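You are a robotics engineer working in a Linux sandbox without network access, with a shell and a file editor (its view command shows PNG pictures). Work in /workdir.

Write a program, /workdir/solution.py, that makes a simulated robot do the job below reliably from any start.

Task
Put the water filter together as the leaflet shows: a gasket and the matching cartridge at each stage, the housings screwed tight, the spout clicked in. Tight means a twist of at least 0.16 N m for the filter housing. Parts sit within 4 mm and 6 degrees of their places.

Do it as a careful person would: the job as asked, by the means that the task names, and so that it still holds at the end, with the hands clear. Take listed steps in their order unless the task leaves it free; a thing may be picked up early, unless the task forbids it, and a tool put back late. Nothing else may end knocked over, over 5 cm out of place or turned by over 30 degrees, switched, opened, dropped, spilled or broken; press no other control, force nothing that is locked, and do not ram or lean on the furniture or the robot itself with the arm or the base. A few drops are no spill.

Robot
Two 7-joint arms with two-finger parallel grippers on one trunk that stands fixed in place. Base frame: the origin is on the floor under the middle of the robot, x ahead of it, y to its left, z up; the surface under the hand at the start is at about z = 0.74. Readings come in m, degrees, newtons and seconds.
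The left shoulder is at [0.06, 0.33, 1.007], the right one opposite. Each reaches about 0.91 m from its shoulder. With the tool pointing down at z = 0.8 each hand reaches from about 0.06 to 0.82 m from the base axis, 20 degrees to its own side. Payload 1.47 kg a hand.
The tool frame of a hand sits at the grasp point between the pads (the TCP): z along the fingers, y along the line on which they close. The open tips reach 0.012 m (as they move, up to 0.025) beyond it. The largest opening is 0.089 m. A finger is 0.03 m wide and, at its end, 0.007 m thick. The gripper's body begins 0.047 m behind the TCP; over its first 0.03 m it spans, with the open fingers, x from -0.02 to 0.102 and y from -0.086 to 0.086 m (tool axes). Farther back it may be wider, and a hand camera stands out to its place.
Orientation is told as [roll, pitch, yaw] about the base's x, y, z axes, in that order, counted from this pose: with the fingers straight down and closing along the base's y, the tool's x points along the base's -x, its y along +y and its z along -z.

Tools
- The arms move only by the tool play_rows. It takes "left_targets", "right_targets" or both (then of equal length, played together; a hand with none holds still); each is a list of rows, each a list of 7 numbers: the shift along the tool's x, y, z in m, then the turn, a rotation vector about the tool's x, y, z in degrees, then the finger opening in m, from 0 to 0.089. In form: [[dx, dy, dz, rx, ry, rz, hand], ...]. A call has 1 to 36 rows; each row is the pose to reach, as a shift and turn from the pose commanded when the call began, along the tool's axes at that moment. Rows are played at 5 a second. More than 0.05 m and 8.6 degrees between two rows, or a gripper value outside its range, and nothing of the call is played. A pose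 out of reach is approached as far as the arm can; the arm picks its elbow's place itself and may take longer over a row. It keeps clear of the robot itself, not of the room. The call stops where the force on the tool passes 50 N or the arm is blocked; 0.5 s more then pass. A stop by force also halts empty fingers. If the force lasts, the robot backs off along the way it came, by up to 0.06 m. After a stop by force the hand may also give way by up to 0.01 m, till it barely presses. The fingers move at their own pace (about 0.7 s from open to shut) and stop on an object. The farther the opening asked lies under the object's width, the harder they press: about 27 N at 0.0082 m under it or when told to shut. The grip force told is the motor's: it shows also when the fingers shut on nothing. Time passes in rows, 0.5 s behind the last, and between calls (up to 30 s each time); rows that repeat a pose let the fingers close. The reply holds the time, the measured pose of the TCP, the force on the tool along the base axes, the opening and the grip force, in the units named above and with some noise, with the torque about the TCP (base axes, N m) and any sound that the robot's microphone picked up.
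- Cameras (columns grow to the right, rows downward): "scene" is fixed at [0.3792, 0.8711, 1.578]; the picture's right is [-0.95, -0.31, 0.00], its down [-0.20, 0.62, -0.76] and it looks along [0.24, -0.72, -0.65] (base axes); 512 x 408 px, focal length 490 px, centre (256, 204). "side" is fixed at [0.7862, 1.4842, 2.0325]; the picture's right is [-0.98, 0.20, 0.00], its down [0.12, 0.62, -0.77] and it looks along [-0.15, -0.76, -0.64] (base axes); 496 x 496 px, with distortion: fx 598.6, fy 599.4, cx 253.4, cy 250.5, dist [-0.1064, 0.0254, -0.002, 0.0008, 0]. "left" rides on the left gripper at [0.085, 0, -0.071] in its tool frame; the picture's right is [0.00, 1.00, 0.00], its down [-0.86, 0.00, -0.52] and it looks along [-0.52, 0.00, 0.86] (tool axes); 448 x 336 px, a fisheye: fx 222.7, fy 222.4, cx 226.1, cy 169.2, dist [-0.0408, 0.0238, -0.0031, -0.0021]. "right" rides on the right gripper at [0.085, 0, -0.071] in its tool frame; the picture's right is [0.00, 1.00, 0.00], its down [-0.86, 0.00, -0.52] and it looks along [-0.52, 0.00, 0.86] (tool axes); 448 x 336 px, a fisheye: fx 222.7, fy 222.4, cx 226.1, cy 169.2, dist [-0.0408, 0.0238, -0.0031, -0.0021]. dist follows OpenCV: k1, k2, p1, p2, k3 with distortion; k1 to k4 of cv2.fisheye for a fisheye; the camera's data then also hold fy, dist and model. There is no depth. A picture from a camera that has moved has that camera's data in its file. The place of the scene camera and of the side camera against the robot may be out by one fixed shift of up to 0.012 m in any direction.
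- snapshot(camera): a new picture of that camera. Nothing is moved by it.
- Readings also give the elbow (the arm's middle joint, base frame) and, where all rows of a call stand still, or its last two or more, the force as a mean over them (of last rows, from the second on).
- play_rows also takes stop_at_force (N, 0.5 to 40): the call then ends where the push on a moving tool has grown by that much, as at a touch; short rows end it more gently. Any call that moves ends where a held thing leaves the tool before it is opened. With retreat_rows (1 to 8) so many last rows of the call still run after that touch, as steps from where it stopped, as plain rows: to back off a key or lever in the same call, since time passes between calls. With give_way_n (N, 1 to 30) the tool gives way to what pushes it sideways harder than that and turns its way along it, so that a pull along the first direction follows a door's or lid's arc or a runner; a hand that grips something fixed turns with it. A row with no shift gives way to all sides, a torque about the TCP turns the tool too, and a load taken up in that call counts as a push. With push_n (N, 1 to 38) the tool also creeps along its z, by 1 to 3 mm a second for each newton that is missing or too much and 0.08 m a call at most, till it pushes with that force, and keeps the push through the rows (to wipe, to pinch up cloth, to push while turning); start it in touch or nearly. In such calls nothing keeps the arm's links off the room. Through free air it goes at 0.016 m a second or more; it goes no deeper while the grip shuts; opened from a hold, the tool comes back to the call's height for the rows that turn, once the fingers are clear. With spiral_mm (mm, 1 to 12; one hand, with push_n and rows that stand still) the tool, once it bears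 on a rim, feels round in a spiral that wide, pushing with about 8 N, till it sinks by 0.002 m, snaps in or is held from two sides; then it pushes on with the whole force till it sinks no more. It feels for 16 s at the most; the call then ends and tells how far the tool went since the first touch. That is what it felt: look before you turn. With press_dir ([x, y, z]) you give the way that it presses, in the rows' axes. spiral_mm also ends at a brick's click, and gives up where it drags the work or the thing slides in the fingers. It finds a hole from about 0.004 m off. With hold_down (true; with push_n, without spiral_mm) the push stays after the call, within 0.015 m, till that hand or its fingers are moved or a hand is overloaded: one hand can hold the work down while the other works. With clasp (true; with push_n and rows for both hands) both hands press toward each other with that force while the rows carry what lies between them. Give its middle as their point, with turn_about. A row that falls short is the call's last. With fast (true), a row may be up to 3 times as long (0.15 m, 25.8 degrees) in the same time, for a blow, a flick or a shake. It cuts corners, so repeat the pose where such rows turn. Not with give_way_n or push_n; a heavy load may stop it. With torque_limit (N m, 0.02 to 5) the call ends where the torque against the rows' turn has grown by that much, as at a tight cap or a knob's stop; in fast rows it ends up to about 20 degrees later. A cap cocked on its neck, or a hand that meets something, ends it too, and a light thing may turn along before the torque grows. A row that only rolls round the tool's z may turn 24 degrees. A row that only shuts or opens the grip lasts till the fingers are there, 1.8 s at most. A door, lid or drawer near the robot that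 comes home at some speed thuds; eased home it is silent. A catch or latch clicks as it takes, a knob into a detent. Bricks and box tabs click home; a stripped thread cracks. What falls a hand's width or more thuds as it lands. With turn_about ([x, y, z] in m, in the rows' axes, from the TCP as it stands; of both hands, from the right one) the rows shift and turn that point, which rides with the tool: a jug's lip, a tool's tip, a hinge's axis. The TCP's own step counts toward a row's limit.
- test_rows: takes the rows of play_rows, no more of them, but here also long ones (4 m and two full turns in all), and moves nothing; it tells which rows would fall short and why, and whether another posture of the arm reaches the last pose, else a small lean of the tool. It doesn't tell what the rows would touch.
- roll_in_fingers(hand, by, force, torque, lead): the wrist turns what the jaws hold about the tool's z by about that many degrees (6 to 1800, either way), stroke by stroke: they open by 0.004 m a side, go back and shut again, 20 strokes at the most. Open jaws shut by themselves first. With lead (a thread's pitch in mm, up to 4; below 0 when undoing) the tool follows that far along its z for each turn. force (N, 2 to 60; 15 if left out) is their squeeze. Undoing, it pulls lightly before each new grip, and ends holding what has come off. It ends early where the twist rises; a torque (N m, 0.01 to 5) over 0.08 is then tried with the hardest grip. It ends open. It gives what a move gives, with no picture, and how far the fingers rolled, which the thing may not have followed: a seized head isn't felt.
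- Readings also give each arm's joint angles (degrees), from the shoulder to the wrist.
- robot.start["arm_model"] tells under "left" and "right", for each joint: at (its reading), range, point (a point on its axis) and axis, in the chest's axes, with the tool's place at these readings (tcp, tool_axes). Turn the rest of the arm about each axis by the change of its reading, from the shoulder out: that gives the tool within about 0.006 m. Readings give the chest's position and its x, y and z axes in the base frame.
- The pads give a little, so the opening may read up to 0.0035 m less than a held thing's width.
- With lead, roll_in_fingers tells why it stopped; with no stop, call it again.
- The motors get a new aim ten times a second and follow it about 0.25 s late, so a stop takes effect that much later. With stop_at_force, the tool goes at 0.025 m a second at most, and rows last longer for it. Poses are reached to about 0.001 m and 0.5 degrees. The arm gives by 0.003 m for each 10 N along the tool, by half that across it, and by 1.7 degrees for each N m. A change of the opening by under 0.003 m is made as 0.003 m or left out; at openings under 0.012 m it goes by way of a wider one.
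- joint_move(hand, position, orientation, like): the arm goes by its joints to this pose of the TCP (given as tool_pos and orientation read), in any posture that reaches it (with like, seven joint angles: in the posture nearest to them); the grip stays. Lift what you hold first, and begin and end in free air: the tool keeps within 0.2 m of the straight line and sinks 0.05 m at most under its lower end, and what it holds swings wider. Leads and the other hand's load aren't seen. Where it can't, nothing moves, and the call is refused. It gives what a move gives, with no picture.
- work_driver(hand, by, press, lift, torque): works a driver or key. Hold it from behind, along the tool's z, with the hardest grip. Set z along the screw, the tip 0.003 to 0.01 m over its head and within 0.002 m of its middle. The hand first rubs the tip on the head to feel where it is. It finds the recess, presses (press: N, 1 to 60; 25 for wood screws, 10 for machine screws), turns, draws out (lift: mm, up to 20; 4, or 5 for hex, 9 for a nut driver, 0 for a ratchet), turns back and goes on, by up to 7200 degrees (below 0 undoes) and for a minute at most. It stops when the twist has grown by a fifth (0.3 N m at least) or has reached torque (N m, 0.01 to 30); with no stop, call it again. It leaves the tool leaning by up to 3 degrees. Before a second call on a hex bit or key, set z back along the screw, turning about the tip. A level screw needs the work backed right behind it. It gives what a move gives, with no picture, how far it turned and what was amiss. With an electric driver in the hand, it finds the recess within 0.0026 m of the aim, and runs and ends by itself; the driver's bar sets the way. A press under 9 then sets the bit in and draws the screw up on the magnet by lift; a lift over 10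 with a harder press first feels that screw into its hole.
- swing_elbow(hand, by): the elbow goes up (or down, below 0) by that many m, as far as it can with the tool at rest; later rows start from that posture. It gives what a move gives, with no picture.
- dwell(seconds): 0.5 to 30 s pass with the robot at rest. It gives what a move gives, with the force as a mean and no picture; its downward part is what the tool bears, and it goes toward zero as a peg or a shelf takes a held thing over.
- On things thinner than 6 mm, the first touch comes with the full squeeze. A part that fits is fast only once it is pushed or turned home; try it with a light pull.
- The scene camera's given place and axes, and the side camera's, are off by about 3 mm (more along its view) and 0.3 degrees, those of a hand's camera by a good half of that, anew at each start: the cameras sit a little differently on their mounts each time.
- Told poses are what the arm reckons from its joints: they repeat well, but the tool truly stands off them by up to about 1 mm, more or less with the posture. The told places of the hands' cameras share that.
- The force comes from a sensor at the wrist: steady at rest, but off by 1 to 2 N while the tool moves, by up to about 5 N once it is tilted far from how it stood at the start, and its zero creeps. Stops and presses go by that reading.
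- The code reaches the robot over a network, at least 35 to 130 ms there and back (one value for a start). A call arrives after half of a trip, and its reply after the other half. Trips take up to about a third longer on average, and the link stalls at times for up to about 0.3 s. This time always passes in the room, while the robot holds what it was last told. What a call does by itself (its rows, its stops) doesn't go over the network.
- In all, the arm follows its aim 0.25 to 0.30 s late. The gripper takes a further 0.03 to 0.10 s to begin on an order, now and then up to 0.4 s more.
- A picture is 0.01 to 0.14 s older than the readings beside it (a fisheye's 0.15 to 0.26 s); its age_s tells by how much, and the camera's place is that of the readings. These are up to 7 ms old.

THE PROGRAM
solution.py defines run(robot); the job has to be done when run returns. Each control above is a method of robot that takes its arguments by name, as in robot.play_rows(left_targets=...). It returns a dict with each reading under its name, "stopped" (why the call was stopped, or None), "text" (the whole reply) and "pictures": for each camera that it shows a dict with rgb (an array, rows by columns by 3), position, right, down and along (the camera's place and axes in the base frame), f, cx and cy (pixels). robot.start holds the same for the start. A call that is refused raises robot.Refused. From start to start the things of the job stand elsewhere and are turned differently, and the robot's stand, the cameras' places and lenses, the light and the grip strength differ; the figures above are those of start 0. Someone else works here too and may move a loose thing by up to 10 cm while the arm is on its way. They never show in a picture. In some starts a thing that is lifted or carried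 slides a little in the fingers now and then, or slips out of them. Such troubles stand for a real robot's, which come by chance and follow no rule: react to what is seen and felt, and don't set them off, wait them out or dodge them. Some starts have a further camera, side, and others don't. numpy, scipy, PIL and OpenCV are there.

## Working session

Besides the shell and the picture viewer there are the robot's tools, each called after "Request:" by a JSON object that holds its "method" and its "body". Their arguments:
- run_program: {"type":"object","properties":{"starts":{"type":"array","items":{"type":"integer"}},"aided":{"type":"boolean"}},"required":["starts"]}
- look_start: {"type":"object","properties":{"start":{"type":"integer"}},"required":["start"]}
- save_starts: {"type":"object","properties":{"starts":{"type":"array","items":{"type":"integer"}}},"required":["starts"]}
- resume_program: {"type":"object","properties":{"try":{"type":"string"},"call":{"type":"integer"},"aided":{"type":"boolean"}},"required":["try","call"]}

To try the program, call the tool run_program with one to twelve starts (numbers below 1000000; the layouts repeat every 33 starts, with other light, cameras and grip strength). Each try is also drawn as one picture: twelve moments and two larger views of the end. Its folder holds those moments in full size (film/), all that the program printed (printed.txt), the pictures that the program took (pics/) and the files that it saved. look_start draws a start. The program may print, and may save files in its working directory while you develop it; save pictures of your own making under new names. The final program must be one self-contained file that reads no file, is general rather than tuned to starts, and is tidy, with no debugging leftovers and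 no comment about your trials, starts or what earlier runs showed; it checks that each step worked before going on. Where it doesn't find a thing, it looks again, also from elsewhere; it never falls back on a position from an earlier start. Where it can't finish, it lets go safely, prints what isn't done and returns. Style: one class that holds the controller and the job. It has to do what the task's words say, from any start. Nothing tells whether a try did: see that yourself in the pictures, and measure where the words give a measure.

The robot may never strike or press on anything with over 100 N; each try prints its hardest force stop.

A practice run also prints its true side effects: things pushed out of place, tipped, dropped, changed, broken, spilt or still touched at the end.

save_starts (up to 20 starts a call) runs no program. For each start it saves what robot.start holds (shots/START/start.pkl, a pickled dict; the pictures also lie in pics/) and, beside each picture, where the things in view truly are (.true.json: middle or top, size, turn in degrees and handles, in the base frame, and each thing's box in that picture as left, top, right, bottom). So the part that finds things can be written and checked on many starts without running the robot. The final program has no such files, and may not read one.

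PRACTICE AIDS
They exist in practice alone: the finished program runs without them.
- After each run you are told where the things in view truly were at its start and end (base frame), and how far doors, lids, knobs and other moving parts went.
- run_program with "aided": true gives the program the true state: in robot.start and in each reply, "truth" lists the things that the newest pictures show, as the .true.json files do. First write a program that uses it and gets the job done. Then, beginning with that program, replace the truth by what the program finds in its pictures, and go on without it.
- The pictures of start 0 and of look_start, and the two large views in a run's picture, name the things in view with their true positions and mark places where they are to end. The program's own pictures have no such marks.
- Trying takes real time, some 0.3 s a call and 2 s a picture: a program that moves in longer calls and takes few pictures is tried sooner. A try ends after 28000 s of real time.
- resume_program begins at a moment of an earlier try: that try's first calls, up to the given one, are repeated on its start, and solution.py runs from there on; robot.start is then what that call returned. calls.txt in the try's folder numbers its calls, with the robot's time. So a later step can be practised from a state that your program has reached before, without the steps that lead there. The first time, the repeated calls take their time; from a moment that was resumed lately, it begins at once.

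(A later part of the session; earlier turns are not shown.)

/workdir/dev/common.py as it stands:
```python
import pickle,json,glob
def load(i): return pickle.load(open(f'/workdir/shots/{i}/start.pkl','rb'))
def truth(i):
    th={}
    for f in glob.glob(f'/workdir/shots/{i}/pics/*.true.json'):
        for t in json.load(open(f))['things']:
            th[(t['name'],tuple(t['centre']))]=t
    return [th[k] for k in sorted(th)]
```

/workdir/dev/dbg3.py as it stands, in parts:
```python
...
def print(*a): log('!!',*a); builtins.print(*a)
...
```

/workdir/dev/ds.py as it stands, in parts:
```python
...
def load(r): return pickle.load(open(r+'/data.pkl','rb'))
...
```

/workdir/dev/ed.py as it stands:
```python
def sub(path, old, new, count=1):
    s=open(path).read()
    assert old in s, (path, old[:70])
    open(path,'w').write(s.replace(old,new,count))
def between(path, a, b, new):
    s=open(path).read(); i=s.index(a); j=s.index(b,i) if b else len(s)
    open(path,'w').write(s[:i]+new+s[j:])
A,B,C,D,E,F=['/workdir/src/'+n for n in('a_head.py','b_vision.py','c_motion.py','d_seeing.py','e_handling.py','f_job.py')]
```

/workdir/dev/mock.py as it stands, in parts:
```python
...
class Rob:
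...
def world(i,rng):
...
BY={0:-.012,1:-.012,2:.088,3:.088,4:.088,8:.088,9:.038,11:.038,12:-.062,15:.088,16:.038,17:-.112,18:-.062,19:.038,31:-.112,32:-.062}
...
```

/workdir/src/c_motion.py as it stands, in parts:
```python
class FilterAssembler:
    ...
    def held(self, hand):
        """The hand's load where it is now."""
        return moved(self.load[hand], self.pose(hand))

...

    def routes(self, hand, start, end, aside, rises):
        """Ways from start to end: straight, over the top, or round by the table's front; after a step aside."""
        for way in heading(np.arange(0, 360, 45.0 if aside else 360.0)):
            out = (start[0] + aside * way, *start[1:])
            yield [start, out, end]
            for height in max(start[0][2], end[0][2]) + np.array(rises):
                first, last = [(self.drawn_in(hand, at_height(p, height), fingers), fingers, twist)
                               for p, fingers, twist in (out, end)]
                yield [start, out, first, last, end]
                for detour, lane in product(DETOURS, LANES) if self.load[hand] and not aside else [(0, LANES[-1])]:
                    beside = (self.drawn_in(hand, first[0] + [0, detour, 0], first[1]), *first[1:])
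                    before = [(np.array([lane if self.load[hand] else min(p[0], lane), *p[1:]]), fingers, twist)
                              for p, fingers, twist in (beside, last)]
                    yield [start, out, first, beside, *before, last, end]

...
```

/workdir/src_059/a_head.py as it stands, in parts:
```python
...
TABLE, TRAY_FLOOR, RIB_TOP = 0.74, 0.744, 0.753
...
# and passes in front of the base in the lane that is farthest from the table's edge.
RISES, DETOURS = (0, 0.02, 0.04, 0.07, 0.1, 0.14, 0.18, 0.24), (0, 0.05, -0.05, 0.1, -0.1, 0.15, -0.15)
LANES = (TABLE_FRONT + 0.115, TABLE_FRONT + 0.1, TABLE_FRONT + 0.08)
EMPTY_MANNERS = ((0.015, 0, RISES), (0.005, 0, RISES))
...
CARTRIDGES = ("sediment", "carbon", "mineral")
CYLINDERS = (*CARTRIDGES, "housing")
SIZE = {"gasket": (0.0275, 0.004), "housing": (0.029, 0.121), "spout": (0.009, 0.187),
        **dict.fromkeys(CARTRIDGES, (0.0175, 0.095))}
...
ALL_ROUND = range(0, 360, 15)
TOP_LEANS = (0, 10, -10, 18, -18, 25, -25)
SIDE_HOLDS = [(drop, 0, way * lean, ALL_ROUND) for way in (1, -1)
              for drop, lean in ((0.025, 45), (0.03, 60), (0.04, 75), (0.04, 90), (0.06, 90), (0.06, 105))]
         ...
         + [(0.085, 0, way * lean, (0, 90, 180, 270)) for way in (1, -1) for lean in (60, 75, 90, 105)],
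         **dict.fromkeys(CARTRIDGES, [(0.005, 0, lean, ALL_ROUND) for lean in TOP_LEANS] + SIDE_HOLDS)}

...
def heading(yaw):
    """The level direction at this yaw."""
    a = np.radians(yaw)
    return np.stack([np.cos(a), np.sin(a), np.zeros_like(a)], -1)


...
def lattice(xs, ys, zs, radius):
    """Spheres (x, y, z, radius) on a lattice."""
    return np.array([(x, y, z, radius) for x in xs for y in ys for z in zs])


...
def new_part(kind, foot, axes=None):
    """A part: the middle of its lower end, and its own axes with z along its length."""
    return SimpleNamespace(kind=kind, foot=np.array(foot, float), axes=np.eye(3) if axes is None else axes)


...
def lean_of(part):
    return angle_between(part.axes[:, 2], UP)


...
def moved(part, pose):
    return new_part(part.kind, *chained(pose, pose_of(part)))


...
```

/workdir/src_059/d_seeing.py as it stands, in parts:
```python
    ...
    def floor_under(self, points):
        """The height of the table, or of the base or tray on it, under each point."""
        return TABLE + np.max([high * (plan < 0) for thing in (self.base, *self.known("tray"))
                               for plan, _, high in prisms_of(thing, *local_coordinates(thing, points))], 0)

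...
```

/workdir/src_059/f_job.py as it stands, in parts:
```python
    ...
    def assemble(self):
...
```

Request:
{"method": "run_program", "body": {"starts": [346,347,348,349,350,351,352,353,354,355,356,357]}}

```text
start 346: the program ran to its end; ended at 890 s after 443 calls; force stops 0; side effects: none; picture: runs/059_start346/film.png
truly, at the start (base frame, m): rubber gasket middle [0.665, 0.455, 0.755], turned -88.0 degrees; sediment cartridge middle [0.751, 0.369, 0.791], turned -88.0 degrees; rubber gasket middle [0.667, 0.367, 0.755], turned -88.0 degrees; carbon cartridge middle [0.755, 0.312, 0.791], turned 9.0 degrees; rubber gasket middle [0.67, 0.279, 0.755], turned -88.0 degrees; mineral cartridge middle [0.749, 0.457, 0.791], turned -88.0 degrees; filter housing middle [0.746, -0.196, 0.804], turned -88.0 degrees; filter housing middle [0.748, -0.284, 0.804], turned -88.0 degrees; filter housing middle [0.751, -0.372, 0.804], turned -88.0 degrees; gooseneck spout middle [0.637, -0.244, 0.837], turned -88.0 degrees
truly, at the end (base frame, m): rubber gasket middle [0.646, 0.155, 0.775], turned -137.0 degrees; sediment cartridge middle [0.646, 0.155, 0.835], turned -108.0 degrees; rubber gasket middle [0.642, 0.067, 0.775], turned -92.0 degrees; carbon cartridge middle [0.642, 0.067, 0.835], turned -10.0 degrees; rubber gasket middle [0.639, -0.02, 0.775], turned -93.0 degrees; mineral cartridge middle [0.639, -0.021, 0.835], turned -137.0 degrees; filter housing middle [0.646, 0.155, 0.838], turned -81.0 degrees; filter housing middle [0.642, 0.067, 0.838], turned -84.0 degrees; filter housing middle [0.639, -0.021, 0.838], turned -40.0 degrees; gooseneck spout middle [0.608, -0.096, 0.867], turned -91.0 degrees
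The water filter is put together.

start 347: the program ran to its end; ended at 948 s after 518 calls; force stops 0; side effects: none; picture: runs/059_start347/film.png
truly, at the start (base frame, m): rubber gasket middle [0.663, 0.304, 0.755], turned -90.0 degrees; sediment cartridge middle [0.728, 0.213, 0.791], turned 10.0 degrees; rubber gasket middle [0.663, 0.216, 0.755], turned -90.0 degrees; carbon cartridge middle [0.747, 0.128, 0.791], turned -90.0 degrees; rubber gasket middle [0.663, 0.128, 0.755], turned -90.0 degrees; mineral cartridge middle [0.732, 0.274, 0.791], turned -4.0 degrees; filter housing middle [0.756, -0.365, 0.804], turned -95.0 degrees; filter housing middle [0.749, -0.453, 0.804], turned -95.0 degrees; filter housing middle [0.741, -0.541, 0.804], turned -95.0 degrees; gooseneck spout middle [0.643, -0.4, 0.837], turned -95.0 degrees
truly, at the end (base frame, m): rubber gasket middle [0.646, 0.006, 0.775], turned -122.0 degrees; sediment cartridge middle [0.646, 0.006, 0.835], turned 5.0 degrees; rubber gasket middle [0.644, -0.082, 0.775], turned -107.0 degrees; carbon cartridge middle [0.644, -0.082, 0.835], turned -106.0 degrees; rubber gasket middle [0.641, -0.169, 0.775], turned -107.0 degrees; mineral cartridge middle [0.641, -0.17, 0.835], turned 9.0 degrees; filter housing middle [0.647, 0.006, 0.838], turned -93.0 degrees; filter housing middle [0.644, -0.082, 0.838], turned -53.0 degrees; filter housing middle [0.641, -0.17, 0.838], turned -87.0 degrees; gooseneck spout middle [0.611, -0.245, 0.867], turned -91.0 degrees
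Trouble: the sediment slipped out of the fingers.
Trouble: the sediment slipped out of the fingers.
The water filter is put together.

start 348: the program ran to its end; ended at 1224 s after 984 calls; force stops 0; side effects: purifier cell0 on the floor; picture: runs/059_start348/film.png
truly, at the start (base frame, m): rubber gasket middle [0.653, 0.351, 0.755], turned -89.0 degrees; sediment cartridge middle [0.749, 0.289, 0.791], turned 94.0 degrees; rubber gasket middle [0.654, 0.263, 0.755], turned -89.0 degrees; carbon cartridge middle [0.725, 0.192, 0.791], turned 52.0 degrees; rubber gasket middle [0.656, 0.175, 0.755], turned -89.0 degrees; mineral cartridge middle [0.737, 0.352, 0.791], turned -89.0 degrees; filter housing middle [0.747, -0.324, 0.804], turned -87.0 degrees; filter housing middle [0.753, -0.412, 0.804], turned -87.0 degrees; filter housing middle [0.713, -0.513, 0.773], turned -1.0 degrees; gooseneck spout middle [0.64, -0.375, 0.837], turned -86.0 degrees
truly, at the end (base frame, m): rubber gasket middle [0.644, 0.057, 0.775], turned -90.0 degrees; sediment cartridge middle [0.606, 0.068, 0.018], turned 156.0 degrees; rubber gasket middle [0.645, -0.032, 0.775], turned -90.0 degrees; carbon cartridge middle [0.646, -0.032, 0.835], turned 37.0 degrees; rubber gasket middle [0.645, -0.12, 0.775], turned -105.0 degrees; mineral cartridge middle [0.645, -0.119, 0.835], turned -159.0 degrees; filter housing middle [0.747, -0.324, 0.804], turned -87.0 degrees; filter housing middle [0.753, -0.412, 0.804], turned -87.0 degrees; filter housing middle [0.713, -0.513, 0.773], turned -1.0 degrees; gooseneck spout middle [0.64, -0.375, 0.837], turned -86.0 degrees
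Trouble: the sediment slipped out of the fingers.
Trouble: no sediment is to be found.
Trouble: no sediment is to be found.
Trouble: no sediment is to be found.
Trouble: no sediment is to be found.
Trouble: no sediment is to be found.
Trouble: no sediment is to be found.
Trouble: no sediment is to be found.
Trouble: no sediment is to be found.
Trouble: no sediment is to be found.
Not done: seat the left cartridge, put on the left housing, tighten the left housing, put on the middle housing, tighten the middle housing, put on the right housing, tighten the right housing, click the spout in.

start 349: the program ran to its end; ended at 887 s after 459 calls; force stops 0; side effects: none; picture: runs/059_start349/film.png
truly, at the start (base frame, m): rubber gasket middle [0.669, 0.464, 0.755], turned -92.0 degrees; sediment cartridge middle [0.734, 0.344, 0.791], turned -4.0 degrees; rubber gasket middle [0.666, 0.376, 0.755], turned -92.0 degrees; carbon cartridge middle [0.747, 0.285, 0.791], turned -92.0 degrees; rubber gasket middle [0.663, 0.288, 0.755], turned -92.0 degrees; mineral cartridge middle [0.753, 0.461, 0.791], turned -92.0 degrees; filter housing middle [0.768, -0.249, 0.804], turned 164.0 degrees; filter housing middle [0.738, -0.345, 0.804], turned -104.0 degrees; filter housing middle [0.64, -0.41, 0.804], turned -162.0 degrees; gooseneck spout middle [0.642, -0.276, 0.837], turned -104.0 degrees; filter base middle [0.645, 0.038, 0.772], turned -90.0 degrees; parts tray middle [0.709, -0.338, 0.759], turned -104.0 degrees
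truly, at the end (base frame, m): rubber gasket middle [0.647, 0.157, 0.775], turned -136.0 degrees; sediment cartridge middle [0.646, 0.157, 0.835], turned -17.0 degrees; rubber gasket middle [0.646, 0.07, 0.775], turned -121.0 degrees; carbon cartridge middle [0.645, 0.069, 0.835], turned -121.0 degrees; rubber gasket middle [0.643, -0.018, 0.775], turned -91.0 degrees; mineral cartridge middle [0.644, -0.019, 0.835], turned -136.0 degrees; filter housing middle [0.646, 0.157, 0.838], turned -175.0 degrees; filter housing middle [0.645, 0.069, 0.838], turned -54.0 degrees; filter housing middle [0.644, -0.019, 0.838], turned -111.0 degrees; gooseneck spout middle [0.614, -0.094, 0.867], turned -90.0 degrees
The water filter is put together.

start 350: the program ran to its end; ended at 1113 s after 587 calls; force stops 0; side effects: none; picture: runs/059_start350/film.png
truly, at the start (base frame, m): rubber gasket middle [0.666, 0.421, 0.755], turned -96.0 degrees; sediment cartridge middle [0.741, 0.325, 0.791], turned -96.0 degrees; rubber gasket middle [0.658, 0.333, 0.755], turned -96.0 degrees; carbon cartridge middle [0.742, 0.211, 0.791], turned 169.0 degrees; rubber gasket middle [0.649, 0.246, 0.755], turned -96.0 degrees; mineral cartridge middle [0.741, 0.401, 0.791], turned 156.0 degrees; filter housing middle [0.743, -0.248, 0.804], turned 94.0 degrees; filter housing middle [0.739, -0.342, 0.804], turned -80.0 degrees; filter housing middle [0.755, -0.429, 0.804], turned -80.0 degrees; gooseneck spout middle [0.623, -0.318, 0.837], turned -80.0 degrees
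truly, at the end (base frame, m): rubber gasket middle [0.646, 0.107, 0.775], turned -136.0 degrees; sediment cartridge middle [0.646, 0.107, 0.835], turned -120.0 degrees; rubber gasket middle [0.645, 0.018, 0.775], turned -91.0 degrees; carbon cartridge middle [0.645, 0.019, 0.835], turned 144.0 degrees; rubber gasket middle [0.644, -0.069, 0.775], turned -106.0 degrees; mineral cartridge middle [0.644, -0.069, 0.835], turned -135.0 degrees; filter housing middle [0.646, 0.107, 0.838], turned 100.0 degrees; filter housing middle [0.645, 0.019, 0.838], turned -68.0 degrees; filter housing middle [0.644, -0.069, 0.838], turned -39.0 degrees; gooseneck spout middle [0.614, -0.145, 0.867], turned -90.0 degrees
Trouble: the mineral slipped out of the fingers.
Trouble: the mineral slipped out of the fingers.
The water filter is put together.

start 351: the program ran to its end; ended at 979 s after 505 calls; force stops 0; side effects: none; picture: runs/059_start351/film.png
truly, at the start (base frame, m): rubber gasket middle [0.662, 0.392, 0.755], turned -91.0 degrees; sediment cartridge middle [0.745, 0.303, 0.791], turned -91.0 degrees; rubber gasket middle [0.661, 0.304, 0.755], turned -91.0 degrees; carbon cartridge middle [0.755, 0.241, 0.791], turned -97.0 degrees; rubber gasket middle [0.66, 0.216, 0.755], turned -91.0 degrees; mineral cartridge middle [0.731, 0.382, 0.791], turned 126.0 degrees; filter housing middle [0.727, -0.258, 0.773], turned -143.0 degrees; filter housing middle [0.735, -0.341, 0.804], turned -90.0 degrees; filter housing middle [0.735, -0.429, 0.804], turned -90.0 degrees; gooseneck spout middle [0.625, -0.297, 0.837], turned -90.0 degrees
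truly, at the end (base frame, m): rubber gasket middle [0.643, 0.106, 0.775], turned -90.0 degrees; sediment cartridge middle [0.643, 0.106, 0.835], turned -111.0 degrees; rubber gasket middle [0.643, 0.019, 0.775], turned -90.0 degrees; carbon cartridge middle [0.644, 0.019, 0.835], turned -111.0 degrees; rubber gasket middle [0.643, -0.07, 0.775], turned -105.0 degrees; mineral cartridge middle [0.644, -0.069, 0.835], turned 81.0 degrees; filter housing middle [0.643, -0.07, 0.838], turned -157.0 degrees; filter housing middle [0.644, 0.106, 0.838], turned -96.0 degrees; filter housing middle [0.643, 0.018, 0.838], turned -36.0 degrees; gooseneck spout middle [0.615, -0.147, 0.867], turned -88.0 degrees
Trouble: the sediment slipped out of the fingers.
The water filter is put together.

start 352: the program ran to its end; ended at 919 s after 472 calls; force stops 0; side effects: none; picture: runs/059_start352/film.png
truly, at the start (base frame, m): rubber gasket middle [0.663, 0.404, 0.755], turned -90.0 degrees; sediment cartridge middle [0.768, 0.352, 0.791], turned 8.0 degrees; rubber gasket middle [0.663, 0.316, 0.755], turned -90.0 degrees; carbon cartridge middle [0.726, 0.297, 0.791], turned -9.0 degrees; rubber gasket middle [0.663, 0.228, 0.755], turned -90.0 degrees; mineral cartridge middle [0.747, 0.404, 0.791], turned -90.0 degrees; filter housing middle [0.765, -0.276, 0.804], turned -107.0 degrees; filter housing middle [0.685, -0.356, 0.773], turned 18.0 degrees; filter housing middle [0.647, -0.43, 0.804], turned -79.0 degrees; gooseneck spout middle [0.647, -0.285, 0.837], turned -107.0 degrees
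truly, at the end (base frame, m): rubber gasket middle [0.648, 0.108, 0.775], turned -137.0 degrees; sediment cartridge middle [0.649, 0.108, 0.835], turned 6.0 degrees; rubber gasket middle [0.645, 0.02, 0.775], turned -122.0 degrees; carbon cartridge middle [0.645, 0.019, 0.835], turned -27.0 degrees; rubber gasket middle [0.642, -0.068, 0.775], turned -17.0 degrees; mineral cartridge middle [0.642, -0.068, 0.835], turned -107.0 degrees; filter housing middle [0.649, 0.108, 0.838], turned -100.0 degrees; filter housing middle [0.641, -0.068, 0.838], turned 140.0 degrees; filter housing middle [0.645, 0.02, 0.838], turned -29.0 degrees; gooseneck spout middle [0.609, -0.143, 0.867], turned -91.0 degrees
The water filter is put together.

start 353: the program ran to its end; ended at 878 s after 464 calls; force stops 0; side effects: none; picture: runs/059_start353/film.png
truly, at the start (base frame, m): rubber gasket middle [0.664, 0.398, 0.755], turned -89.0 degrees; sediment cartridge middle [0.755, 0.334, 0.791], turned 104.0 degrees; rubber gasket middle [0.665, 0.31, 0.755], turned -89.0 degrees; carbon cartridge middle [0.766, 0.22, 0.791], turned -71.0 degrees; rubber gasket middle [0.667, 0.222, 0.755], turned -89.0 degrees; mineral cartridge middle [0.748, 0.399, 0.791], turned -89.0 degrees; filter housing middle [0.738, -0.286, 0.804], turned -86.0 degrees; filter housing middle [0.745, -0.374, 0.804], turned -86.0 degrees; filter housing middle [0.673, -0.424, 0.773], turned 95.0 degrees; gooseneck spout middle [0.632, -0.338, 0.837], turned -86.0 degrees; filter base middle [0.645, -0.012, 0.772], turned -90.0 degrees; parts tray middle [0.715, -0.376, 0.759], turned -86.0 degrees
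truly, at the end (base frame, m): rubber gasket middle [0.646, 0.107, 0.775], turned -91.0 degrees; sediment cartridge middle [0.646, 0.108, 0.835], turned 88.0 degrees; rubber gasket middle [0.645, 0.02, 0.775], turned -91.0 degrees; carbon cartridge middle [0.645, 0.02, 0.835], turned -90.0 degrees; rubber gasket middle [0.644, -0.068, 0.775], turned -106.0 degrees; mineral cartridge middle [0.644, -0.068, 0.835], turned -136.0 degrees; filter housing middle [0.646, 0.108, 0.838], turned -84.0 degrees; filter housing middle [0.645, 0.02, 0.838], turned -53.0 degrees; filter housing middle [0.644, -0.068, 0.838], turned -127.0 degrees; gooseneck spout middle [0.615, -0.144, 0.867], turned -90.0 degrees
The water filter is put together.

start 354: the program ran to its end; ended at 912 s after 488 calls; force stops 0; side effects: none; picture: runs/059_start354/film.png
truly, at the start (base frame, m): rubber gasket middle [0.697, 0.45, 0.755], turned -100.0 degrees; sediment cartridge middle [0.765, 0.349, 0.791], turned -100.0 degrees; rubber gasket middle [0.682, 0.363, 0.755], turned -100.0 degrees; carbon cartridge middle [0.751, 0.262, 0.791], turned -100.0 degrees; rubber gasket middle [0.668, 0.276, 0.755], turned -100.0 degrees; mineral cartridge middle [0.791, 0.4, 0.791], turned 94.0 degrees; filter housing middle [0.75, -0.253, 0.804], turned -95.0 degrees; filter housing middle [0.742, -0.341, 0.804], turned -95.0 degrees; filter housing middle [0.747, -0.429, 0.804], turned -8.0 degrees; gooseneck spout middle [0.636, -0.288, 0.837], turned -95.0 degrees; parts tray middle [0.724, 0.356, 0.746], turned -100.0 degrees; filter base middle [0.645, -0.012, 0.772], turned -90.0 degrees
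truly, at the end (base frame, m): rubber gasket middle [0.645, 0.106, 0.775], turned -137.0 degrees; sediment cartridge middle [0.645, 0.106, 0.835], turned -136.0 degrees; rubber gasket middle [0.643, 0.018, 0.775], turned -153.0 degrees; carbon cartridge middle [0.642, 0.018, 0.835], turned -97.0 degrees; rubber gasket middle [0.639, -0.07, 0.775], turned -107.0 degrees; mineral cartridge middle [0.64, -0.07, 0.835], turned 30.0 degrees; filter housing middle [0.645, 0.106, 0.838], turned -90.0 degrees; filter housing middle [0.642, 0.018, 0.838], turned -84.0 degrees; filter housing middle [0.64, -0.07, 0.838], turned 32.0 degrees; gooseneck spout middle [0.609, -0.146, 0.867], turned -90.0 degrees
The water filter is put together.

start 355: the program ran to its end; ended at 899 s after 471 calls; force stops 0; side effects: none; picture: runs/059_start355/film.png
truly, at the start (base frame, m): rubber gasket middle [0.659, 0.426, 0.755], turned -86.0 degrees; sediment cartridge middle [0.759, 0.32, 0.791], turned 58.0 degrees; rubber gasket middle [0.665, 0.338, 0.755], turned -86.0 degrees; carbon cartridge middle [0.755, 0.256, 0.791], turned -86.0 degrees; rubber gasket middle [0.671, 0.251, 0.755], turned -86.0 degrees; mineral cartridge middle [0.756, 0.456, 0.791], turned -38.0 degrees; filter housing middle [0.715, -0.248, 0.773], turned 1.0 degrees; filter housing middle [0.743, -0.355, 0.804], turned -95.0 degrees; filter housing middle [0.662, -0.451, 0.804], turned 102.0 degrees; gooseneck spout middle [0.637, -0.301, 0.837], turned -95.0 degrees
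truly, at the end (base frame, m): rubber gasket middle [0.646, 0.106, 0.775], turned -91.0 degrees; sediment cartridge middle [0.646, 0.107, 0.835], turned 41.0 degrees; rubber gasket middle [0.645, 0.019, 0.775], turned -91.0 degrees; carbon cartridge middle [0.645, 0.018, 0.835], turned -106.0 degrees; rubber gasket middle [0.643, -0.07, 0.775], turned -106.0 degrees; mineral cartridge middle [0.644, -0.07, 0.835], turned -87.0 degrees; filter housing middle [0.643, -0.07, 0.838], turned -145.0 degrees; filter housing middle [0.646, 0.106, 0.838], turned -54.0 degrees; filter housing middle [0.645, 0.018, 0.838], turned 160.0 degrees; gooseneck spout middle [0.614, -0.146, 0.867], turned -90.0 degrees
The water filter is put together.

start 356: the program ran to its end; ended at 906 s after 482 calls; force stops 0; side effects: none; picture: runs/059_start356/film.png
truly, at the start (base frame, m): rubber gasket middle [0.667, 0.404, 0.755], turned -87.0 degrees; sediment cartridge middle [0.767, 0.366, 0.791], turned 146.0 degrees; rubber gasket middle [0.672, 0.316, 0.755], turned -87.0 degrees; carbon cartridge middle [0.761, 0.233, 0.791], turned -87.0 degrees; rubber gasket middle [0.677, 0.228, 0.755], turned -87.0 degrees; mineral cartridge middle [0.747, 0.43, 0.791], turned 56.0 degrees; filter housing middle [0.754, -0.299, 0.804], turned -90.0 degrees; filter housing middle [0.754, -0.387, 0.804], turned -90.0 degrees; filter housing middle [0.716, -0.464, 0.773], turned 178.0 degrees; gooseneck spout middle [0.644, -0.343, 0.837], turned -90.0 degrees; filter base middle [0.645, -0.012, 0.772], turned -90.0 degrees
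truly, at the end (base frame, m): rubber gasket middle [0.647, 0.108, 0.775], turned -137.0 degrees; sediment cartridge middle [0.646, 0.107, 0.835], turned 128.0 degrees; rubber gasket middle [0.645, 0.02, 0.775], turned -122.0 degrees; carbon cartridge middle [0.645, 0.019, 0.835], turned -121.0 degrees; rubber gasket middle [0.644, -0.069, 0.775], turned -107.0 degrees; mineral cartridge middle [0.644, -0.069, 0.835], turned 23.0 degrees; filter housing middle [0.646, 0.107, 0.838], turned -84.0 degrees; filter housing middle [0.645, 0.019, 0.838], turned -24.0 degrees; filter housing middle [0.644, -0.069, 0.838], turned -142.0 degrees; gooseneck spout middle [0.614, -0.145, 0.867], turned -90.0 degrees
The water filter is put together.

start 357: the program ran to its end; ended at 882 s after 471 calls; force stops 0; side effects: none; picture: runs/059_start357/film.png
truly, at the start (base frame, m): rubber gasket middle [0.667, 0.424, 0.755], turned -94.0 degrees; sediment cartridge middle [0.737, 0.312, 0.791], turned 148.0 degrees; rubber gasket middle [0.661, 0.336, 0.755], turned -94.0 degrees; carbon cartridge middle [0.753, 0.224, 0.791], turned 12.0 degrees; rubber gasket middle [0.655, 0.248, 0.755], turned -94.0 degrees; mineral cartridge middle [0.726, 0.375, 0.791], turned -110.0 degrees; filter housing middle [0.735, -0.253, 0.804], turned -90.0 degrees; filter housing middle [0.721, -0.344, 0.773], turned 155.0 degrees; filter housing middle [0.735, -0.429, 0.804], turned -90.0 degrees; gooseneck spout middle [0.625, -0.297, 0.837], turned -90.0 degrees; filter base middle [0.645, -0.012, 0.772], turned -90.0 degrees; parts tray middle [0.705, -0.341, 0.759], turned -90.0 degrees
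truly, at the end (base frame, m): rubber gasket middle [0.646, 0.106, 0.775], turned -121.0 degrees; sediment cartridge middle [0.645, 0.106, 0.835], turned 121.0 degrees; rubber gasket middle [0.644, 0.019, 0.775], turned -91.0 degrees; carbon cartridge middle [0.645, 0.018, 0.835], turned -16.0 degrees; rubber gasket middle [0.644, -0.07, 0.775], turned -106.0 degrees; mineral cartridge middle [0.643, -0.07, 0.835], turned -123.0 degrees; filter housing middle [0.646, 0.106, 0.838], turned -54.0 degrees; filter housing middle [0.644, -0.07, 0.838], turned -142.0 degrees; filter housing middle [0.645, 0.018, 0.838], turned -39.0 degrees; gooseneck spout middle [0.614, -0.146, 0.867], turned -89.0 degrees
The water filter is put together.
```

```bash
cd /workdir; grep -n -B12 -A3 "slipped" runs/059_start348/log.txt | cut -c1-220; for s in 347 350 351; do echo == $s; grep -n -B4 -A14 "slipped" runs/059_start$s/log.txt | grep -v " NO \|base OK\|tray OK" | cut -c1-170; done
```

```text
83-     in hand change True [0.2 -0.1 0.0] [-0.   0.7  0. ]
84-     v42 base OK 1 ev 0.70 0.97 0.94 sc 1.44 [644.9 -62.2 740.0] tilt 0.0
85-       fit_load v42 1 1 score 1.30 tilt 1.0
86-   319/215 lower to [812.0] got [644.4 -32.2 811.6] F [-0.2, 0.0, -0.9] gap 0.0369 27.8 lean 0 twist 31
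87-   323/216 lower to [779.0] got [645.5 -32.2 787.1] F [0.0, 0.1, 0.3] gap 0.0369 28.2 lean 0 twist 31
88-     v43 carbon OK 1 ev 0.99 0.87 0.89 sc 1.31 [645.2 -32.3 834.5] tilt 0.2
89-326/219 fit_cartridge(0,) cpu 26
90-     v44 sediment OK 1 ev 0.99 0.95 0.89 sc 1.39 [748.9 287.3 791.5] tilt 0.0
91-     v45 sediment OK 1 ev 0.99 0.89 0.90 sc 1.34 [749.7 288.3 791.5] tilt 0.0
92-   342/232 grip left sediment lean 0 twist 34 gap 0.0376 28.0 miss [0.0 0.0 0.5] Fz 0.4
93-   347/235 play_rows STOP stopped in row 13 (left hand): the held thing left the tool; the commanded pose is now the measured one
94-   348/236 dwell ['heard: thud, thud']
95:!! Trouble: the sediment slipped out of the fingers.
96-     v48 base OK 1 ev 0.65 0.94 0.89 sc 1.38 [645.0 -62.8 740.0] tilt 0.0
97-     v48 sediment NO 2 ev 0.99 0.25 0.21 sc 0.35 [645.0 55.7 832.4] tilt 3.1
98-   356/244 scan (0.35, (15, 55, 95), 0.34, 0.7) {}
== 347
87-     v44 sediment OK 1 ev 0.99 0.85 0.64 sc 1.17 [727.0 214.6 791.5] tilt 0.0
88-     v45 sediment OK 1 ev 0.99 0.87 0.63 sc 1.19 [727.1 213.4 791.5] tilt 0.0
89-   343/238 grip left sediment lean 0 twist 174 gap 0.038 28.5 miss [-0.6 -0.3 0.3] Fz 0.8
90-   346/241 play_rows STOP stopped in row 4 (left hand): the held thing left the tool; the commanded pose is now the measured one
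91:!! Trouble: the sediment slipped out of the fingers.
94-   359/251 scan (0.35, (15, 55, 95), 0.34, 0.7) {}
96-     v51 sediment OK 3 ev 0.99 0.92 0.80 sc 1.32 [725.7 213.9 791.5] tilt 0.0
97-     v52 sediment OK 1 ev 0.99 0.92 0.88 sc 1.36 [725.9 214.6 791.5] tilt 0.0
98-     v53 sediment OK 1 ev 0.99 0.84 0.83 sc 1.25 [726.1 214.2 791.5] tilt 0.0
99-   381/273 grip left sediment lean 0 twist 114 gap 0.0363 27.7 miss [0.0 -0.4 0.4] Fz 0.5
100-   387/276 play_rows STOP stopped in row 18 (left hand): the held thing left the tool; the commanded pose is now the measured one
101:!! Trouble: the sediment slipped out of the fingers.
104-   397/285 scan (0.35, (0, 35, 75, 120), 0.3, 0.63) {}
106-     v60 sediment OK 4 ev 0.99 0.88 0.76 sc 1.26 [554.2 160.6 787.5] tilt 0.0
107-     v61 sediment OK 1 ev 0.99 0.89 0.72 sc 1.25 [554.1 159.9 787.5] tilt 0.0
108-     v62 sediment OK 1 ev 0.99 0.87 0.66 sc 1.20 [553.6 160.5 787.5] tilt 0.0
109-   422/310 grip left sediment lean 0 twist 153 gap 0.0367 27.7 miss [0.0 0.7 0.7] Fz 1.1
110-   431/314 lower to [726.0] got [525.1 -0.7 740.4] F [0.1, -0.2, 0.5] gap 0.0363 28.4 lean 0 twist 170
111-       fit_load v63 1 1 score 1.08 tilt 0.6
112-       fit_load v63 1 1 score 1.06 tilt 0.5
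113-     in hand change True [1.2 0.3 0.1] [-0.1  0.2  0. ]
115-       fit_load v64 1 1 score 0.85 tilt 0.3
== 350
61-     v34 mineral OK 1 ev 0.99 0.95 0.89 sc 1.40 [740.3 402.1 791.5] tilt 0.0
62-     v35 mineral OK 1 ev 0.99 0.95 0.89 sc 1.40 [739.4 402.4 791.5] tilt 0.0
63-   257/166 grip left mineral lean 10 twist 331 gap 0.0357 22.9 miss [0.1 0.4 -0.2] Fz 0.4
64-   264/169 play_rows STOP stopped in row 24 (left hand): the held thing left the tool; the commanded pose is now the measured one
65:!! Trouble: the mineral slipped out of the fingers.
68-   277/180 scan (0.35, (15, 55, 95), 0.34, 0.7) {}
69-   296/189 SWING from left J[77, -53, -50, 128, -45, 87, -124] [436.6 325.5 1040.4] [ 0.1  0.  -1. ]
70-   299/190 STRAIGHTEN left J[121, -45, -92, 91, -51, 81, -133] J[-11, -24, -10, 128, -4, 76, -145]
72-     v41 sediment OK 3 ev 0.99 0.92 0.83 sc 1.34 [740.6 326.2 791.5] tilt 0.0
73-     v41 carbon OK 3 ev 0.99 0.85 0.78 sc 1.24 [741.7 213.0 791.5] tilt 0.0
74-     v41 mineral OK 3 ev 0.98 0.77 0.87 sc 1.20 [518.5 184.9 757.5] tilt 91.5
75-   311/200 SWING from right J[-138, 47, 139, 132, -28, 87, -119] [359.7 -419.3 1039.5] [-0. -0. -1.]
76-   316/201 STRAIGHTEN right J[-138, 47, 140, 132, -28, 87, -119] J[-2, -33, -10, 134, -5, 78, -143]
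77-     v42 mineral OK 1 ev 0.99 0.90 0.87 sc 1.33 [518.4 183.7 757.5] tilt 91.5
78-   323/207 SWING from right J[9, -9, 39, 132, 44, 11, -42] [440.7 80.0 1039.9] [ 0.4  0.6 -0.7]
79-   325/208 STRAIGHTEN right J[46, 16, 3, 120, 149, 3, -152] J[-16, -32, 0, 134, 0, 78, -5]
80-     v43 mineral OK 1 ev 0.99 0.84 0.77 sc 1.22 [517.4 184.2 757.5] tilt 91.5
81-   340/218 grip right mineral lean 46 twist 185 gap 0.0354 23.1 miss [-0.3 -0.1 0.4] Fz 0.5
82-   341/219 SET DOWN
83-   343/224 play_rows STOP stopped in row 4 (right hand): the held thing left the tool; the commanded pose is now the measured one
84:!! Trouble: the mineral slipped out of the fingers.
85-   351/229 SWING from right J[50, -4, -1, 130, 27, 8, -30] [451.6 95.9 1040.7] [ 0.4  0.6 -0.7]
86-   353/230 STRAIGHTEN right J[49, 15, 4, 117, 115, 0, -116] J[-16, -32, 0, 134, 0, 78, -6]
89-   361/237 scan (0.35, (0, 35, 75, 120), 0.3, 0.63) {}
90-   374/245 SWING from left J[76, -54, -51, 128, -44, 86, -141] [438.0 337.0 1039.9] [ 0.1  0.  -1. ]
91-   377/246 STRAIGHTEN left J[105, -46, -84, 108, -51, 74, -146] J[-11, -24, -11, 128, -4, 76, -145]
93-     v50 sediment OK 4 ev 0.99 0.83 0.76 sc 1.21 [740.8 326.1 791.5] tilt 0.0
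94-     v50 carbon OK 4 ev 0.99 0.92 0.71 sc 1.27 [741.4 212.7 791.5] tilt 0.0
95-     v50 mineral OK 4 ev 0.98 0.89 0.77 sc 1.28 [516.6 185.0 758.3] tilt 89.7
96-     v51 mineral OK 1 ev 0.99 0.92 0.88 sc 1.36 [516.4 184.6 758.3] tilt 89.7
97-     v52 mineral OK 1 ev 0.99 0.92 0.93 sc 1.38 [516.0 184.0 758.3] tilt 89.7
98-   403/268 grip left mineral lean 44 twist 101 gap 0.0354 23.0 miss [0.1 0.1 -0.1] Fz -1.0
== 351
89-     v44 sediment OK 1 ev 0.99 0.95 0.87 sc 1.38 [743.8 302.4 791.5] tilt 0.0
90-     v45 sediment OK 1 ev 0.99 0.95 0.86 sc 1.38 [743.7 302.9 791.5] tilt 0.0
91-   337/227 grip left sediment lean 0 twist 76 gap 0.0376 27.7 miss [-0.4 0.4 -0.5] Fz 0.2
92-   344/230 play_rows STOP stopped in row 25 (left hand): the held thing left the tool; the commanded pose is now the measured one
93:!! Trouble: the sediment slipped out of the fingers.
96-   366/241 scan (0, (15, 55, 95), 0.34, 0.7) {}
97-     v51 sediment OK 3 ev 0.99 0.95 0.88 sc 1.39 [553.9 138.9 787.5] tilt 0.0
98-     v52 sediment OK 1 ev 0.99 0.95 0.83 sc 1.36 [552.5 140.1 787.5] tilt 0.0
99-     v53 sediment OK 1 ev 0.99 0.91 0.67 sc 1.24 [553.8 140.0 787.5] tilt 0.0
100-   398/267 grip left sediment lean 0 twist 51 gap 0.0367 28.1 miss [1.0 0.3 0.1] Fz 0.2
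101-   405/271 lower to [726.0] got [525.4 79.9 739.8] F [0.1, 0.2, 0.3] gap 0.0367 27.4 lean 0 twist 58
102-       fit_load v54 1 1 score 1.15 tilt 0.9
103-       fit_load v54 1 1 score 1.12 tilt 0.9
104-     in hand change True [2.5 0.3 0.0] [0.1 1.  0. ]
106-       fit_load v55 1 1 score 1.03 tilt 0.3
107-   419/284 lower to [812.0] got [643.9 106.1 812.2] F [0.4, 0.1, -1.1] gap 0.0367 27.7 lean 0 twist 51
```

```bash
cd /workdir; ls runs/059_start348 runs/059_start348/film; grep -n -i "left the\|held thing" runs/059_start*/calls.txt | cut -c1-250; sed -n 1,5p runs/059_start348/calls.txt | cut -c1-250
```

```text
runs/059_start348:
calls.txt
film
film.png
log.txt
pics
printed.txt
solution.py
states.pkl
views.pkl

runs/059_start348/film:
00_0s.png
01_36s.png
02_77s.png
03_148s.png
04_210s.png
05_293s.png
06_401s.png
07_558s.png
08_728s.png
09_900s.png
10_1053s.png
11_1224s.png
1 0.1 s test_rows
2 2.0 s play_rows
3 2.1 s test_rows
4 7.0 s play_rows
5 11.8 s play_rows
```

```bash
cd /workdir; cat > dev/q37.py <<'EOF'
import sys,warnings; warnings.simplefilter('ignore')
ARG=sys.argv[1]; sys.argv=sys.argv[:2]
exec(open('/workdir/dev/mock.py').read().split("if __name__")[0])
import io,contextlib
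class P(M):
    def follow(s,h,poses,**k):
        if s.load[h] and s.load[h].kind in CYLINDERS and s.first:
            Ps=[moved(s.load[h],q) for q in [s.aim[h]]+list(poses)]
            if np.linalg.norm((Ps[0].foot-Ps[-1].foot)[:2])>0.1:
                s.first=False; un=0
                for a,b in zip(Ps,Ps[1:]):
                    for t in np.linspace(0,1,8,endpoint=False):
                        f=a.foot+(b.foot-a.foot)*t; g=s.floor_under(f+np.vstack([r*SIZE[a.kind][0]*heading(np.arange(0,360,8.)) for r in (1,.6,.3)]))
                        un+=(np.ptp(g)>0.001)*np.linalg.norm((b.foot-a.foot)[:2])/8
                s.out.append('(%d° %dmm h%d)'%(max(lean_of(p) for p in Ps),1000*un,1000*(max(p.foot[2] for p in Ps)-TABLE)))
        return super().follow(h,poses,**k)
    def close_on(s,*a): s.first=True; return super().close_on(*a)
for i in eval(ARG):
    rng=np.random.default_rng(i); r=Rob(common.load(i)); c=P(r); r.c=c; c.out=[]; c.loose=world(i,rng); c.table_middle=BY.get(i,-.012); c.base=new_part('base',[.645,c.table_middle,TABLE]); t=time.process_time()
    with contextlib.redirect_stdout(io.StringIO()) as o: c.assemble()
    print(i,'t%d cpu%d'%(r.t,time.process_time()-t),*c.out[3:],'' if o.getvalue().startswith('The water') else o.getvalue(),flush=True)
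EOF
(python3 dev/q37.py "[9,0,2,17,12]" > /tmp/a.txt & python3 dev/q37.py "[31,18,20,21,5]" > /tmp/b.txt; wait); cat /tmp/a.txt /tmp/b.txt
```

```text
9 t712 cpu11 mL:10 (0° 105mm h48) cL:0 (0° 104mm h48) sL:10 (0° 104mm h48) hR:25 (3° 179mm h98) hL:0 hR:18 (1° 129mm h48) hL:0 hR:0 RELAY(89) (89° 106mm h225) hR:10 hR:0 sR:2 
0 t696 cpu8 mL:10 (0° 102mm h48) cL:10 (0° 106mm h48) sL:10 (0° 102mm h48) hR:18 (3° 176mm h48) hL:0 hR:10 (13° 186mm h71) hL:0 hR:0 (0° 123mm h48) hR:0 sR:2 
2 t740 cpu11 mL:10 (1° 104mm h48) cL:0 (0° 108mm h48) sL:0 (0° 103mm h48) hR:0 RELAY(0) (0° 164mm h65) hL:0 (0° 0mm h28) hL:0 hR:18 (30° 193mm h63) hL:0 hR:0 RELAY(89) (89° 127mm h123) hL:0 hL:0 sR:2 
17 t672 cpu7 mL:18 (0° 95mm h48) cL:10 (1° 103mm h48) sL:0 (0° 102mm h48) hR:10 (0° 175mm h68) hL:0 hR:0 (0° 234mm h48) hR:0 hR:10 (1° 153mm h48) hR:0 sR:2 
12 t674 cpu10 mL:18 (1° 107mm h48) cL:0 (0° 106mm h48) sL:0 (0° 105mm h48) hR:10 (1° 208mm h68) hL:0 hR:0 (0° 203mm h68) hR:0 hR:0 (0° 126mm h48) x hR:0 sR:2 
31 t712 cpu15 mL:18 (2° 106mm h48) cL:10 (0° 107mm h48) sL:0 (0° 107mm h48) hR:10 (0° 196mm h68) hL:0 hR:0 (0° 128mm h48) x hR:0 hR:15 RELAY(75) (98° 522mm h254) hR:0 (0° 0mm h28) hR:0 sR:2 
18 t708 cpu13 mL:18 (3° 104mm h48) cL:0 (0° 106mm h48) sL:0 (0° 102mm h48) hR:10 (0° 179mm h68) hL:0 hR:0 (0° 178mm h68) hR:0 hR:45 RELAY(45) (89° 323mm h260) hR:0 (0° 0mm h28) hR:0 sR:2 
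20 t691 cpu10 mL:10 (0° 108mm h48) cL:0 (0° 155mm h48) sL:0 (0° 105mm h48) hR:18 (3° 185mm h68) hL:0 hR:10 (13° 230mm h51) hL:0 hR:10 (0° 128mm h68) hR:0 sR:2 
21 t715 cpu12 mL:10 (0° 107mm h48) cL:0 (0° 102mm h48) sL:0 (0° 102mm h48) hR:18 (6° 188mm h98) hL:0 hR:10 (15° 179mm h71) hL:0 hR:0 RELAY(89) (89° 137mm h105) hR:0 hR:0 sR:2 
5 t705 cpu11 mL:10 (0° 103mm h48) cL:0 (0° 103mm h48) sL:0 (0° 105mm h48) hR:18 (3° 227mm h68) hL:0 hR:10 (2° 173mm h68) hL:0 hR:45 RELAY(45) (89° 351mm h260) hR:0 hR:0 sR:2 
```

```bash
cd /workdir/dev; python3 - <<'EOF'
from ed import *
sub(A,'''RISES, DETOURS = (0, 0.02, 0.04, 0.07, 0.1, 0.14, 0.18, 0.24), (0, 0.05, -0.05, 0.1, -0.1, 0.15, -0.15)
''','''RISES = (0, 0.02, 0.04, 0.07, 0.1, 0.14, 0.18, 0.24)
DETOURS = (0, 0.018, -0.018, 0.034, -0.034, 0.05, -0.05, 0.1, -0.1, 0.15, -0.15)
''')
sub(C,'''    def routes(self, hand, start, end, aside, rises):
        """Ways from start to end: straight, over the top, or round by the table's front; after a step aside."""
''','''    def detours(self, hand):
        """The load's detours in the order of choice. A cartridge shuns the tray's ribs, on which it would tip over."""
        part = self.held(hand)
        track = part.foot + lattice(np.linspace(-0.14, 0, 48), np.linspace(-0.02, 0.02, 14), [0], 0)[:, :3]
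        bumps = {detour: (self.floor_under(track + [0, detour, 0]) > TRAY_FLOOR + 0.001).mean() for detour in DETOURS}
        return sorted(DETOURS, key=lambda detour: abs(detour) + 3 * bumps[detour] * (part.kind in CARTRIDGES))

    def routes(self, hand, start, end, aside, rises):
        """Ways from start to end: straight, over the top, or round by the table's front; after a step aside."""
        rounds = list(product(self.detours(hand), LANES)) if self.load[hand] and not aside else [(0, LANES[-1])]
''')
sub(C,'''                for detour, lane in product(DETOURS, LANES) if self.load[hand] and not aside else [(0, LANES[-1])]:
''','''                for detour, lane in rounds:
''')
sub(A,'''[(0.005, 0, lean, ALL_ROUND) for lean in TOP_LEANS] + SIDE_HOLDS)}''','''[(0.005, 0, lean, ALL_ROUND) for lean in (*TOP_LEANS, 5, -5)] + SIDE_HOLDS)}''')
EOF
cd ..; (python3 dev/q37.py "[9,0,2,17,12]" > /tmp/a.txt & python3 dev/q37.py "[31,18,20,21,5]" > /tmp/b.txt; wait); cat /tmp/a.txt /tmp/b.txt;  python3 dev/q36.py "[9,0,2,17,12,31]" view/v1.png | tail -10
```

```text
9 t714 cpu17 mL:5 (1° 40mm h48) cL:0 (0° 39mm h48) sL:5 (0° 37mm h48) hR:25 (2° 164mm h98) hL:0 hR:18 (1° 129mm h48) hL:0 hR:0 RELAY(89) (89° 81mm h225) hR:10 hR:0 sR:2 
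0 t696 cpu13 mL:5 (0° 39mm h48) cL:5 (0° 106mm h48) sL:5 (0° 37mm h48) hR:18 (2° 163mm h48) hL:0 hR:10 (13° 186mm h71) hL:0 hR:0 (0° 89mm h48) hR:0 sR:2 
2 t741 cpu18 mL:5 (0° 40mm h48) cL:0 (0° 108mm h48) sL:0 (0° 38mm h48) hR:0 RELAY(0) (0° 153mm h45) hL:0 (0° 0mm h28) hL:0 hR:18 (30° 193mm h63) hL:0 hR:0 RELAY(89) (89° 127mm h123) hL:0 hL:0 sR:2 
17 t672 cpu10 mL:18 (1° 39mm h48) cL:10 (0° 37mm h48) sL:0 (0° 37mm h48) hR:10 (0° 175mm h68) hL:0 hR:0 (0° 234mm h48) hR:0 hR:10 (1° 133mm h48) hR:0 sR:2 
12 t678 cpu15 mL:18 (4° 41mm h48) cL:0 (0° 37mm h48) sL:0 (0° 39mm h48) hR:10 (1° 182mm h68) hL:0 hR:0 (0° 129mm h48) hR:0 hR:0 (0° 126mm h48) x hR:0 sR:2 
31 t715 cpu22 mL:18 (3° 38mm h48) cL:10 (0° 39mm h48) sL:0 (0° 38mm h48) hR:10 (0° 164mm h68) hL:0 hR:0 (0° 128mm h48) x hR:0 hR:15 RELAY(75) (98° 522mm h254) hR:0 (0° 0mm h28) hR:0 sR:2 
18 t711 cpu17 mL:18 (3° 39mm h48) cL:0 (0° 39mm h48) sL:0 (0° 40mm h48) hR:10 (0° 148mm h68) hL:0 hR:0 (0° 178mm h68) hR:0 hR:45 RELAY(45) (89° 323mm h260) hR:0 (0° 0mm h28) hR:0 sR:2 
20 t691 cpu14 mL:5 (0° 38mm h48) cL:0 (0° 106mm h48) sL:0 (0° 41mm h48) hR:18 (2° 175mm h48) hL:0 hR:10 (13° 230mm h51) hL:0 hR:10 (0° 128mm h68) hR:0 sR:2 
21 t715 cpu16 mL:5 (1° 39mm h48) cL:0 (0° 102mm h48) sL:0 (0° 39mm h48) hR:18 (3° 129mm h68) hL:0 hR:10 (15° 179mm h71) hL:0 hR:0 RELAY(89) (89° 137mm h105) hR:0 hR:0 sR:2 
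5 t706 cpu18 mL:5 (0° 41mm h48) cL:0 (0° 103mm h48) sL:0 (0° 37mm h48) hR:18 (3° 227mm h68) hL:0 hR:10 (2° 173mm h68) hL:0 hR:45 RELAY(45) (89° 351mm h260) hR:0 hR:0 sR:2 
cart rows/start 255.83333333333334 path 2.103047995377536
  x 0 0.53 rows [18, 12, 0, 0] path [np.float64(0.0), np.float64(0.04), np.float64(0.0), np.float64(0.0)]
  x 0.53 0.56 rows [0, 62, 0, 0] path [np.float64(0.0), np.float64(1.16), np.float64(0.0), np.float64(0.0)]
  x 0.56 0.6 rows [0, 14, 12, 0] path [np.float64(0.0), np.float64(0.22), np.float64(0.0), np.float64(0.0)]
  x 0.6 1 rows [9, 46, 81, 0] path [np.float64(0.0), np.float64(0.51), np.float64(0.16), np.float64(0.0)]
hous rows/start 341.8333333333333 path 2.1956974842038135
  x 0 0.53 rows [28, 35, 3, 6] path [np.float64(0.01), np.float64(0.43), np.float64(0.01), np.float64(0.07)]
  x 0.53 0.56 rows [0, 16, 21, 3] path [np.float64(0.0), np.float64(0.28), np.float64(0.33), np.float64(0.05)]
  x 0.56 0.6 rows [0, 11, 11, 15] path [np.float64(0.0), np.float64(0.16), np.float64(0.07), np.float64(0.05)]
  x 0.6 1 rows [7, 35, 64, 81] path [np.float64(0.0), np.float64(0.27), np.float64(0.16), np.float64(0.31)]
```

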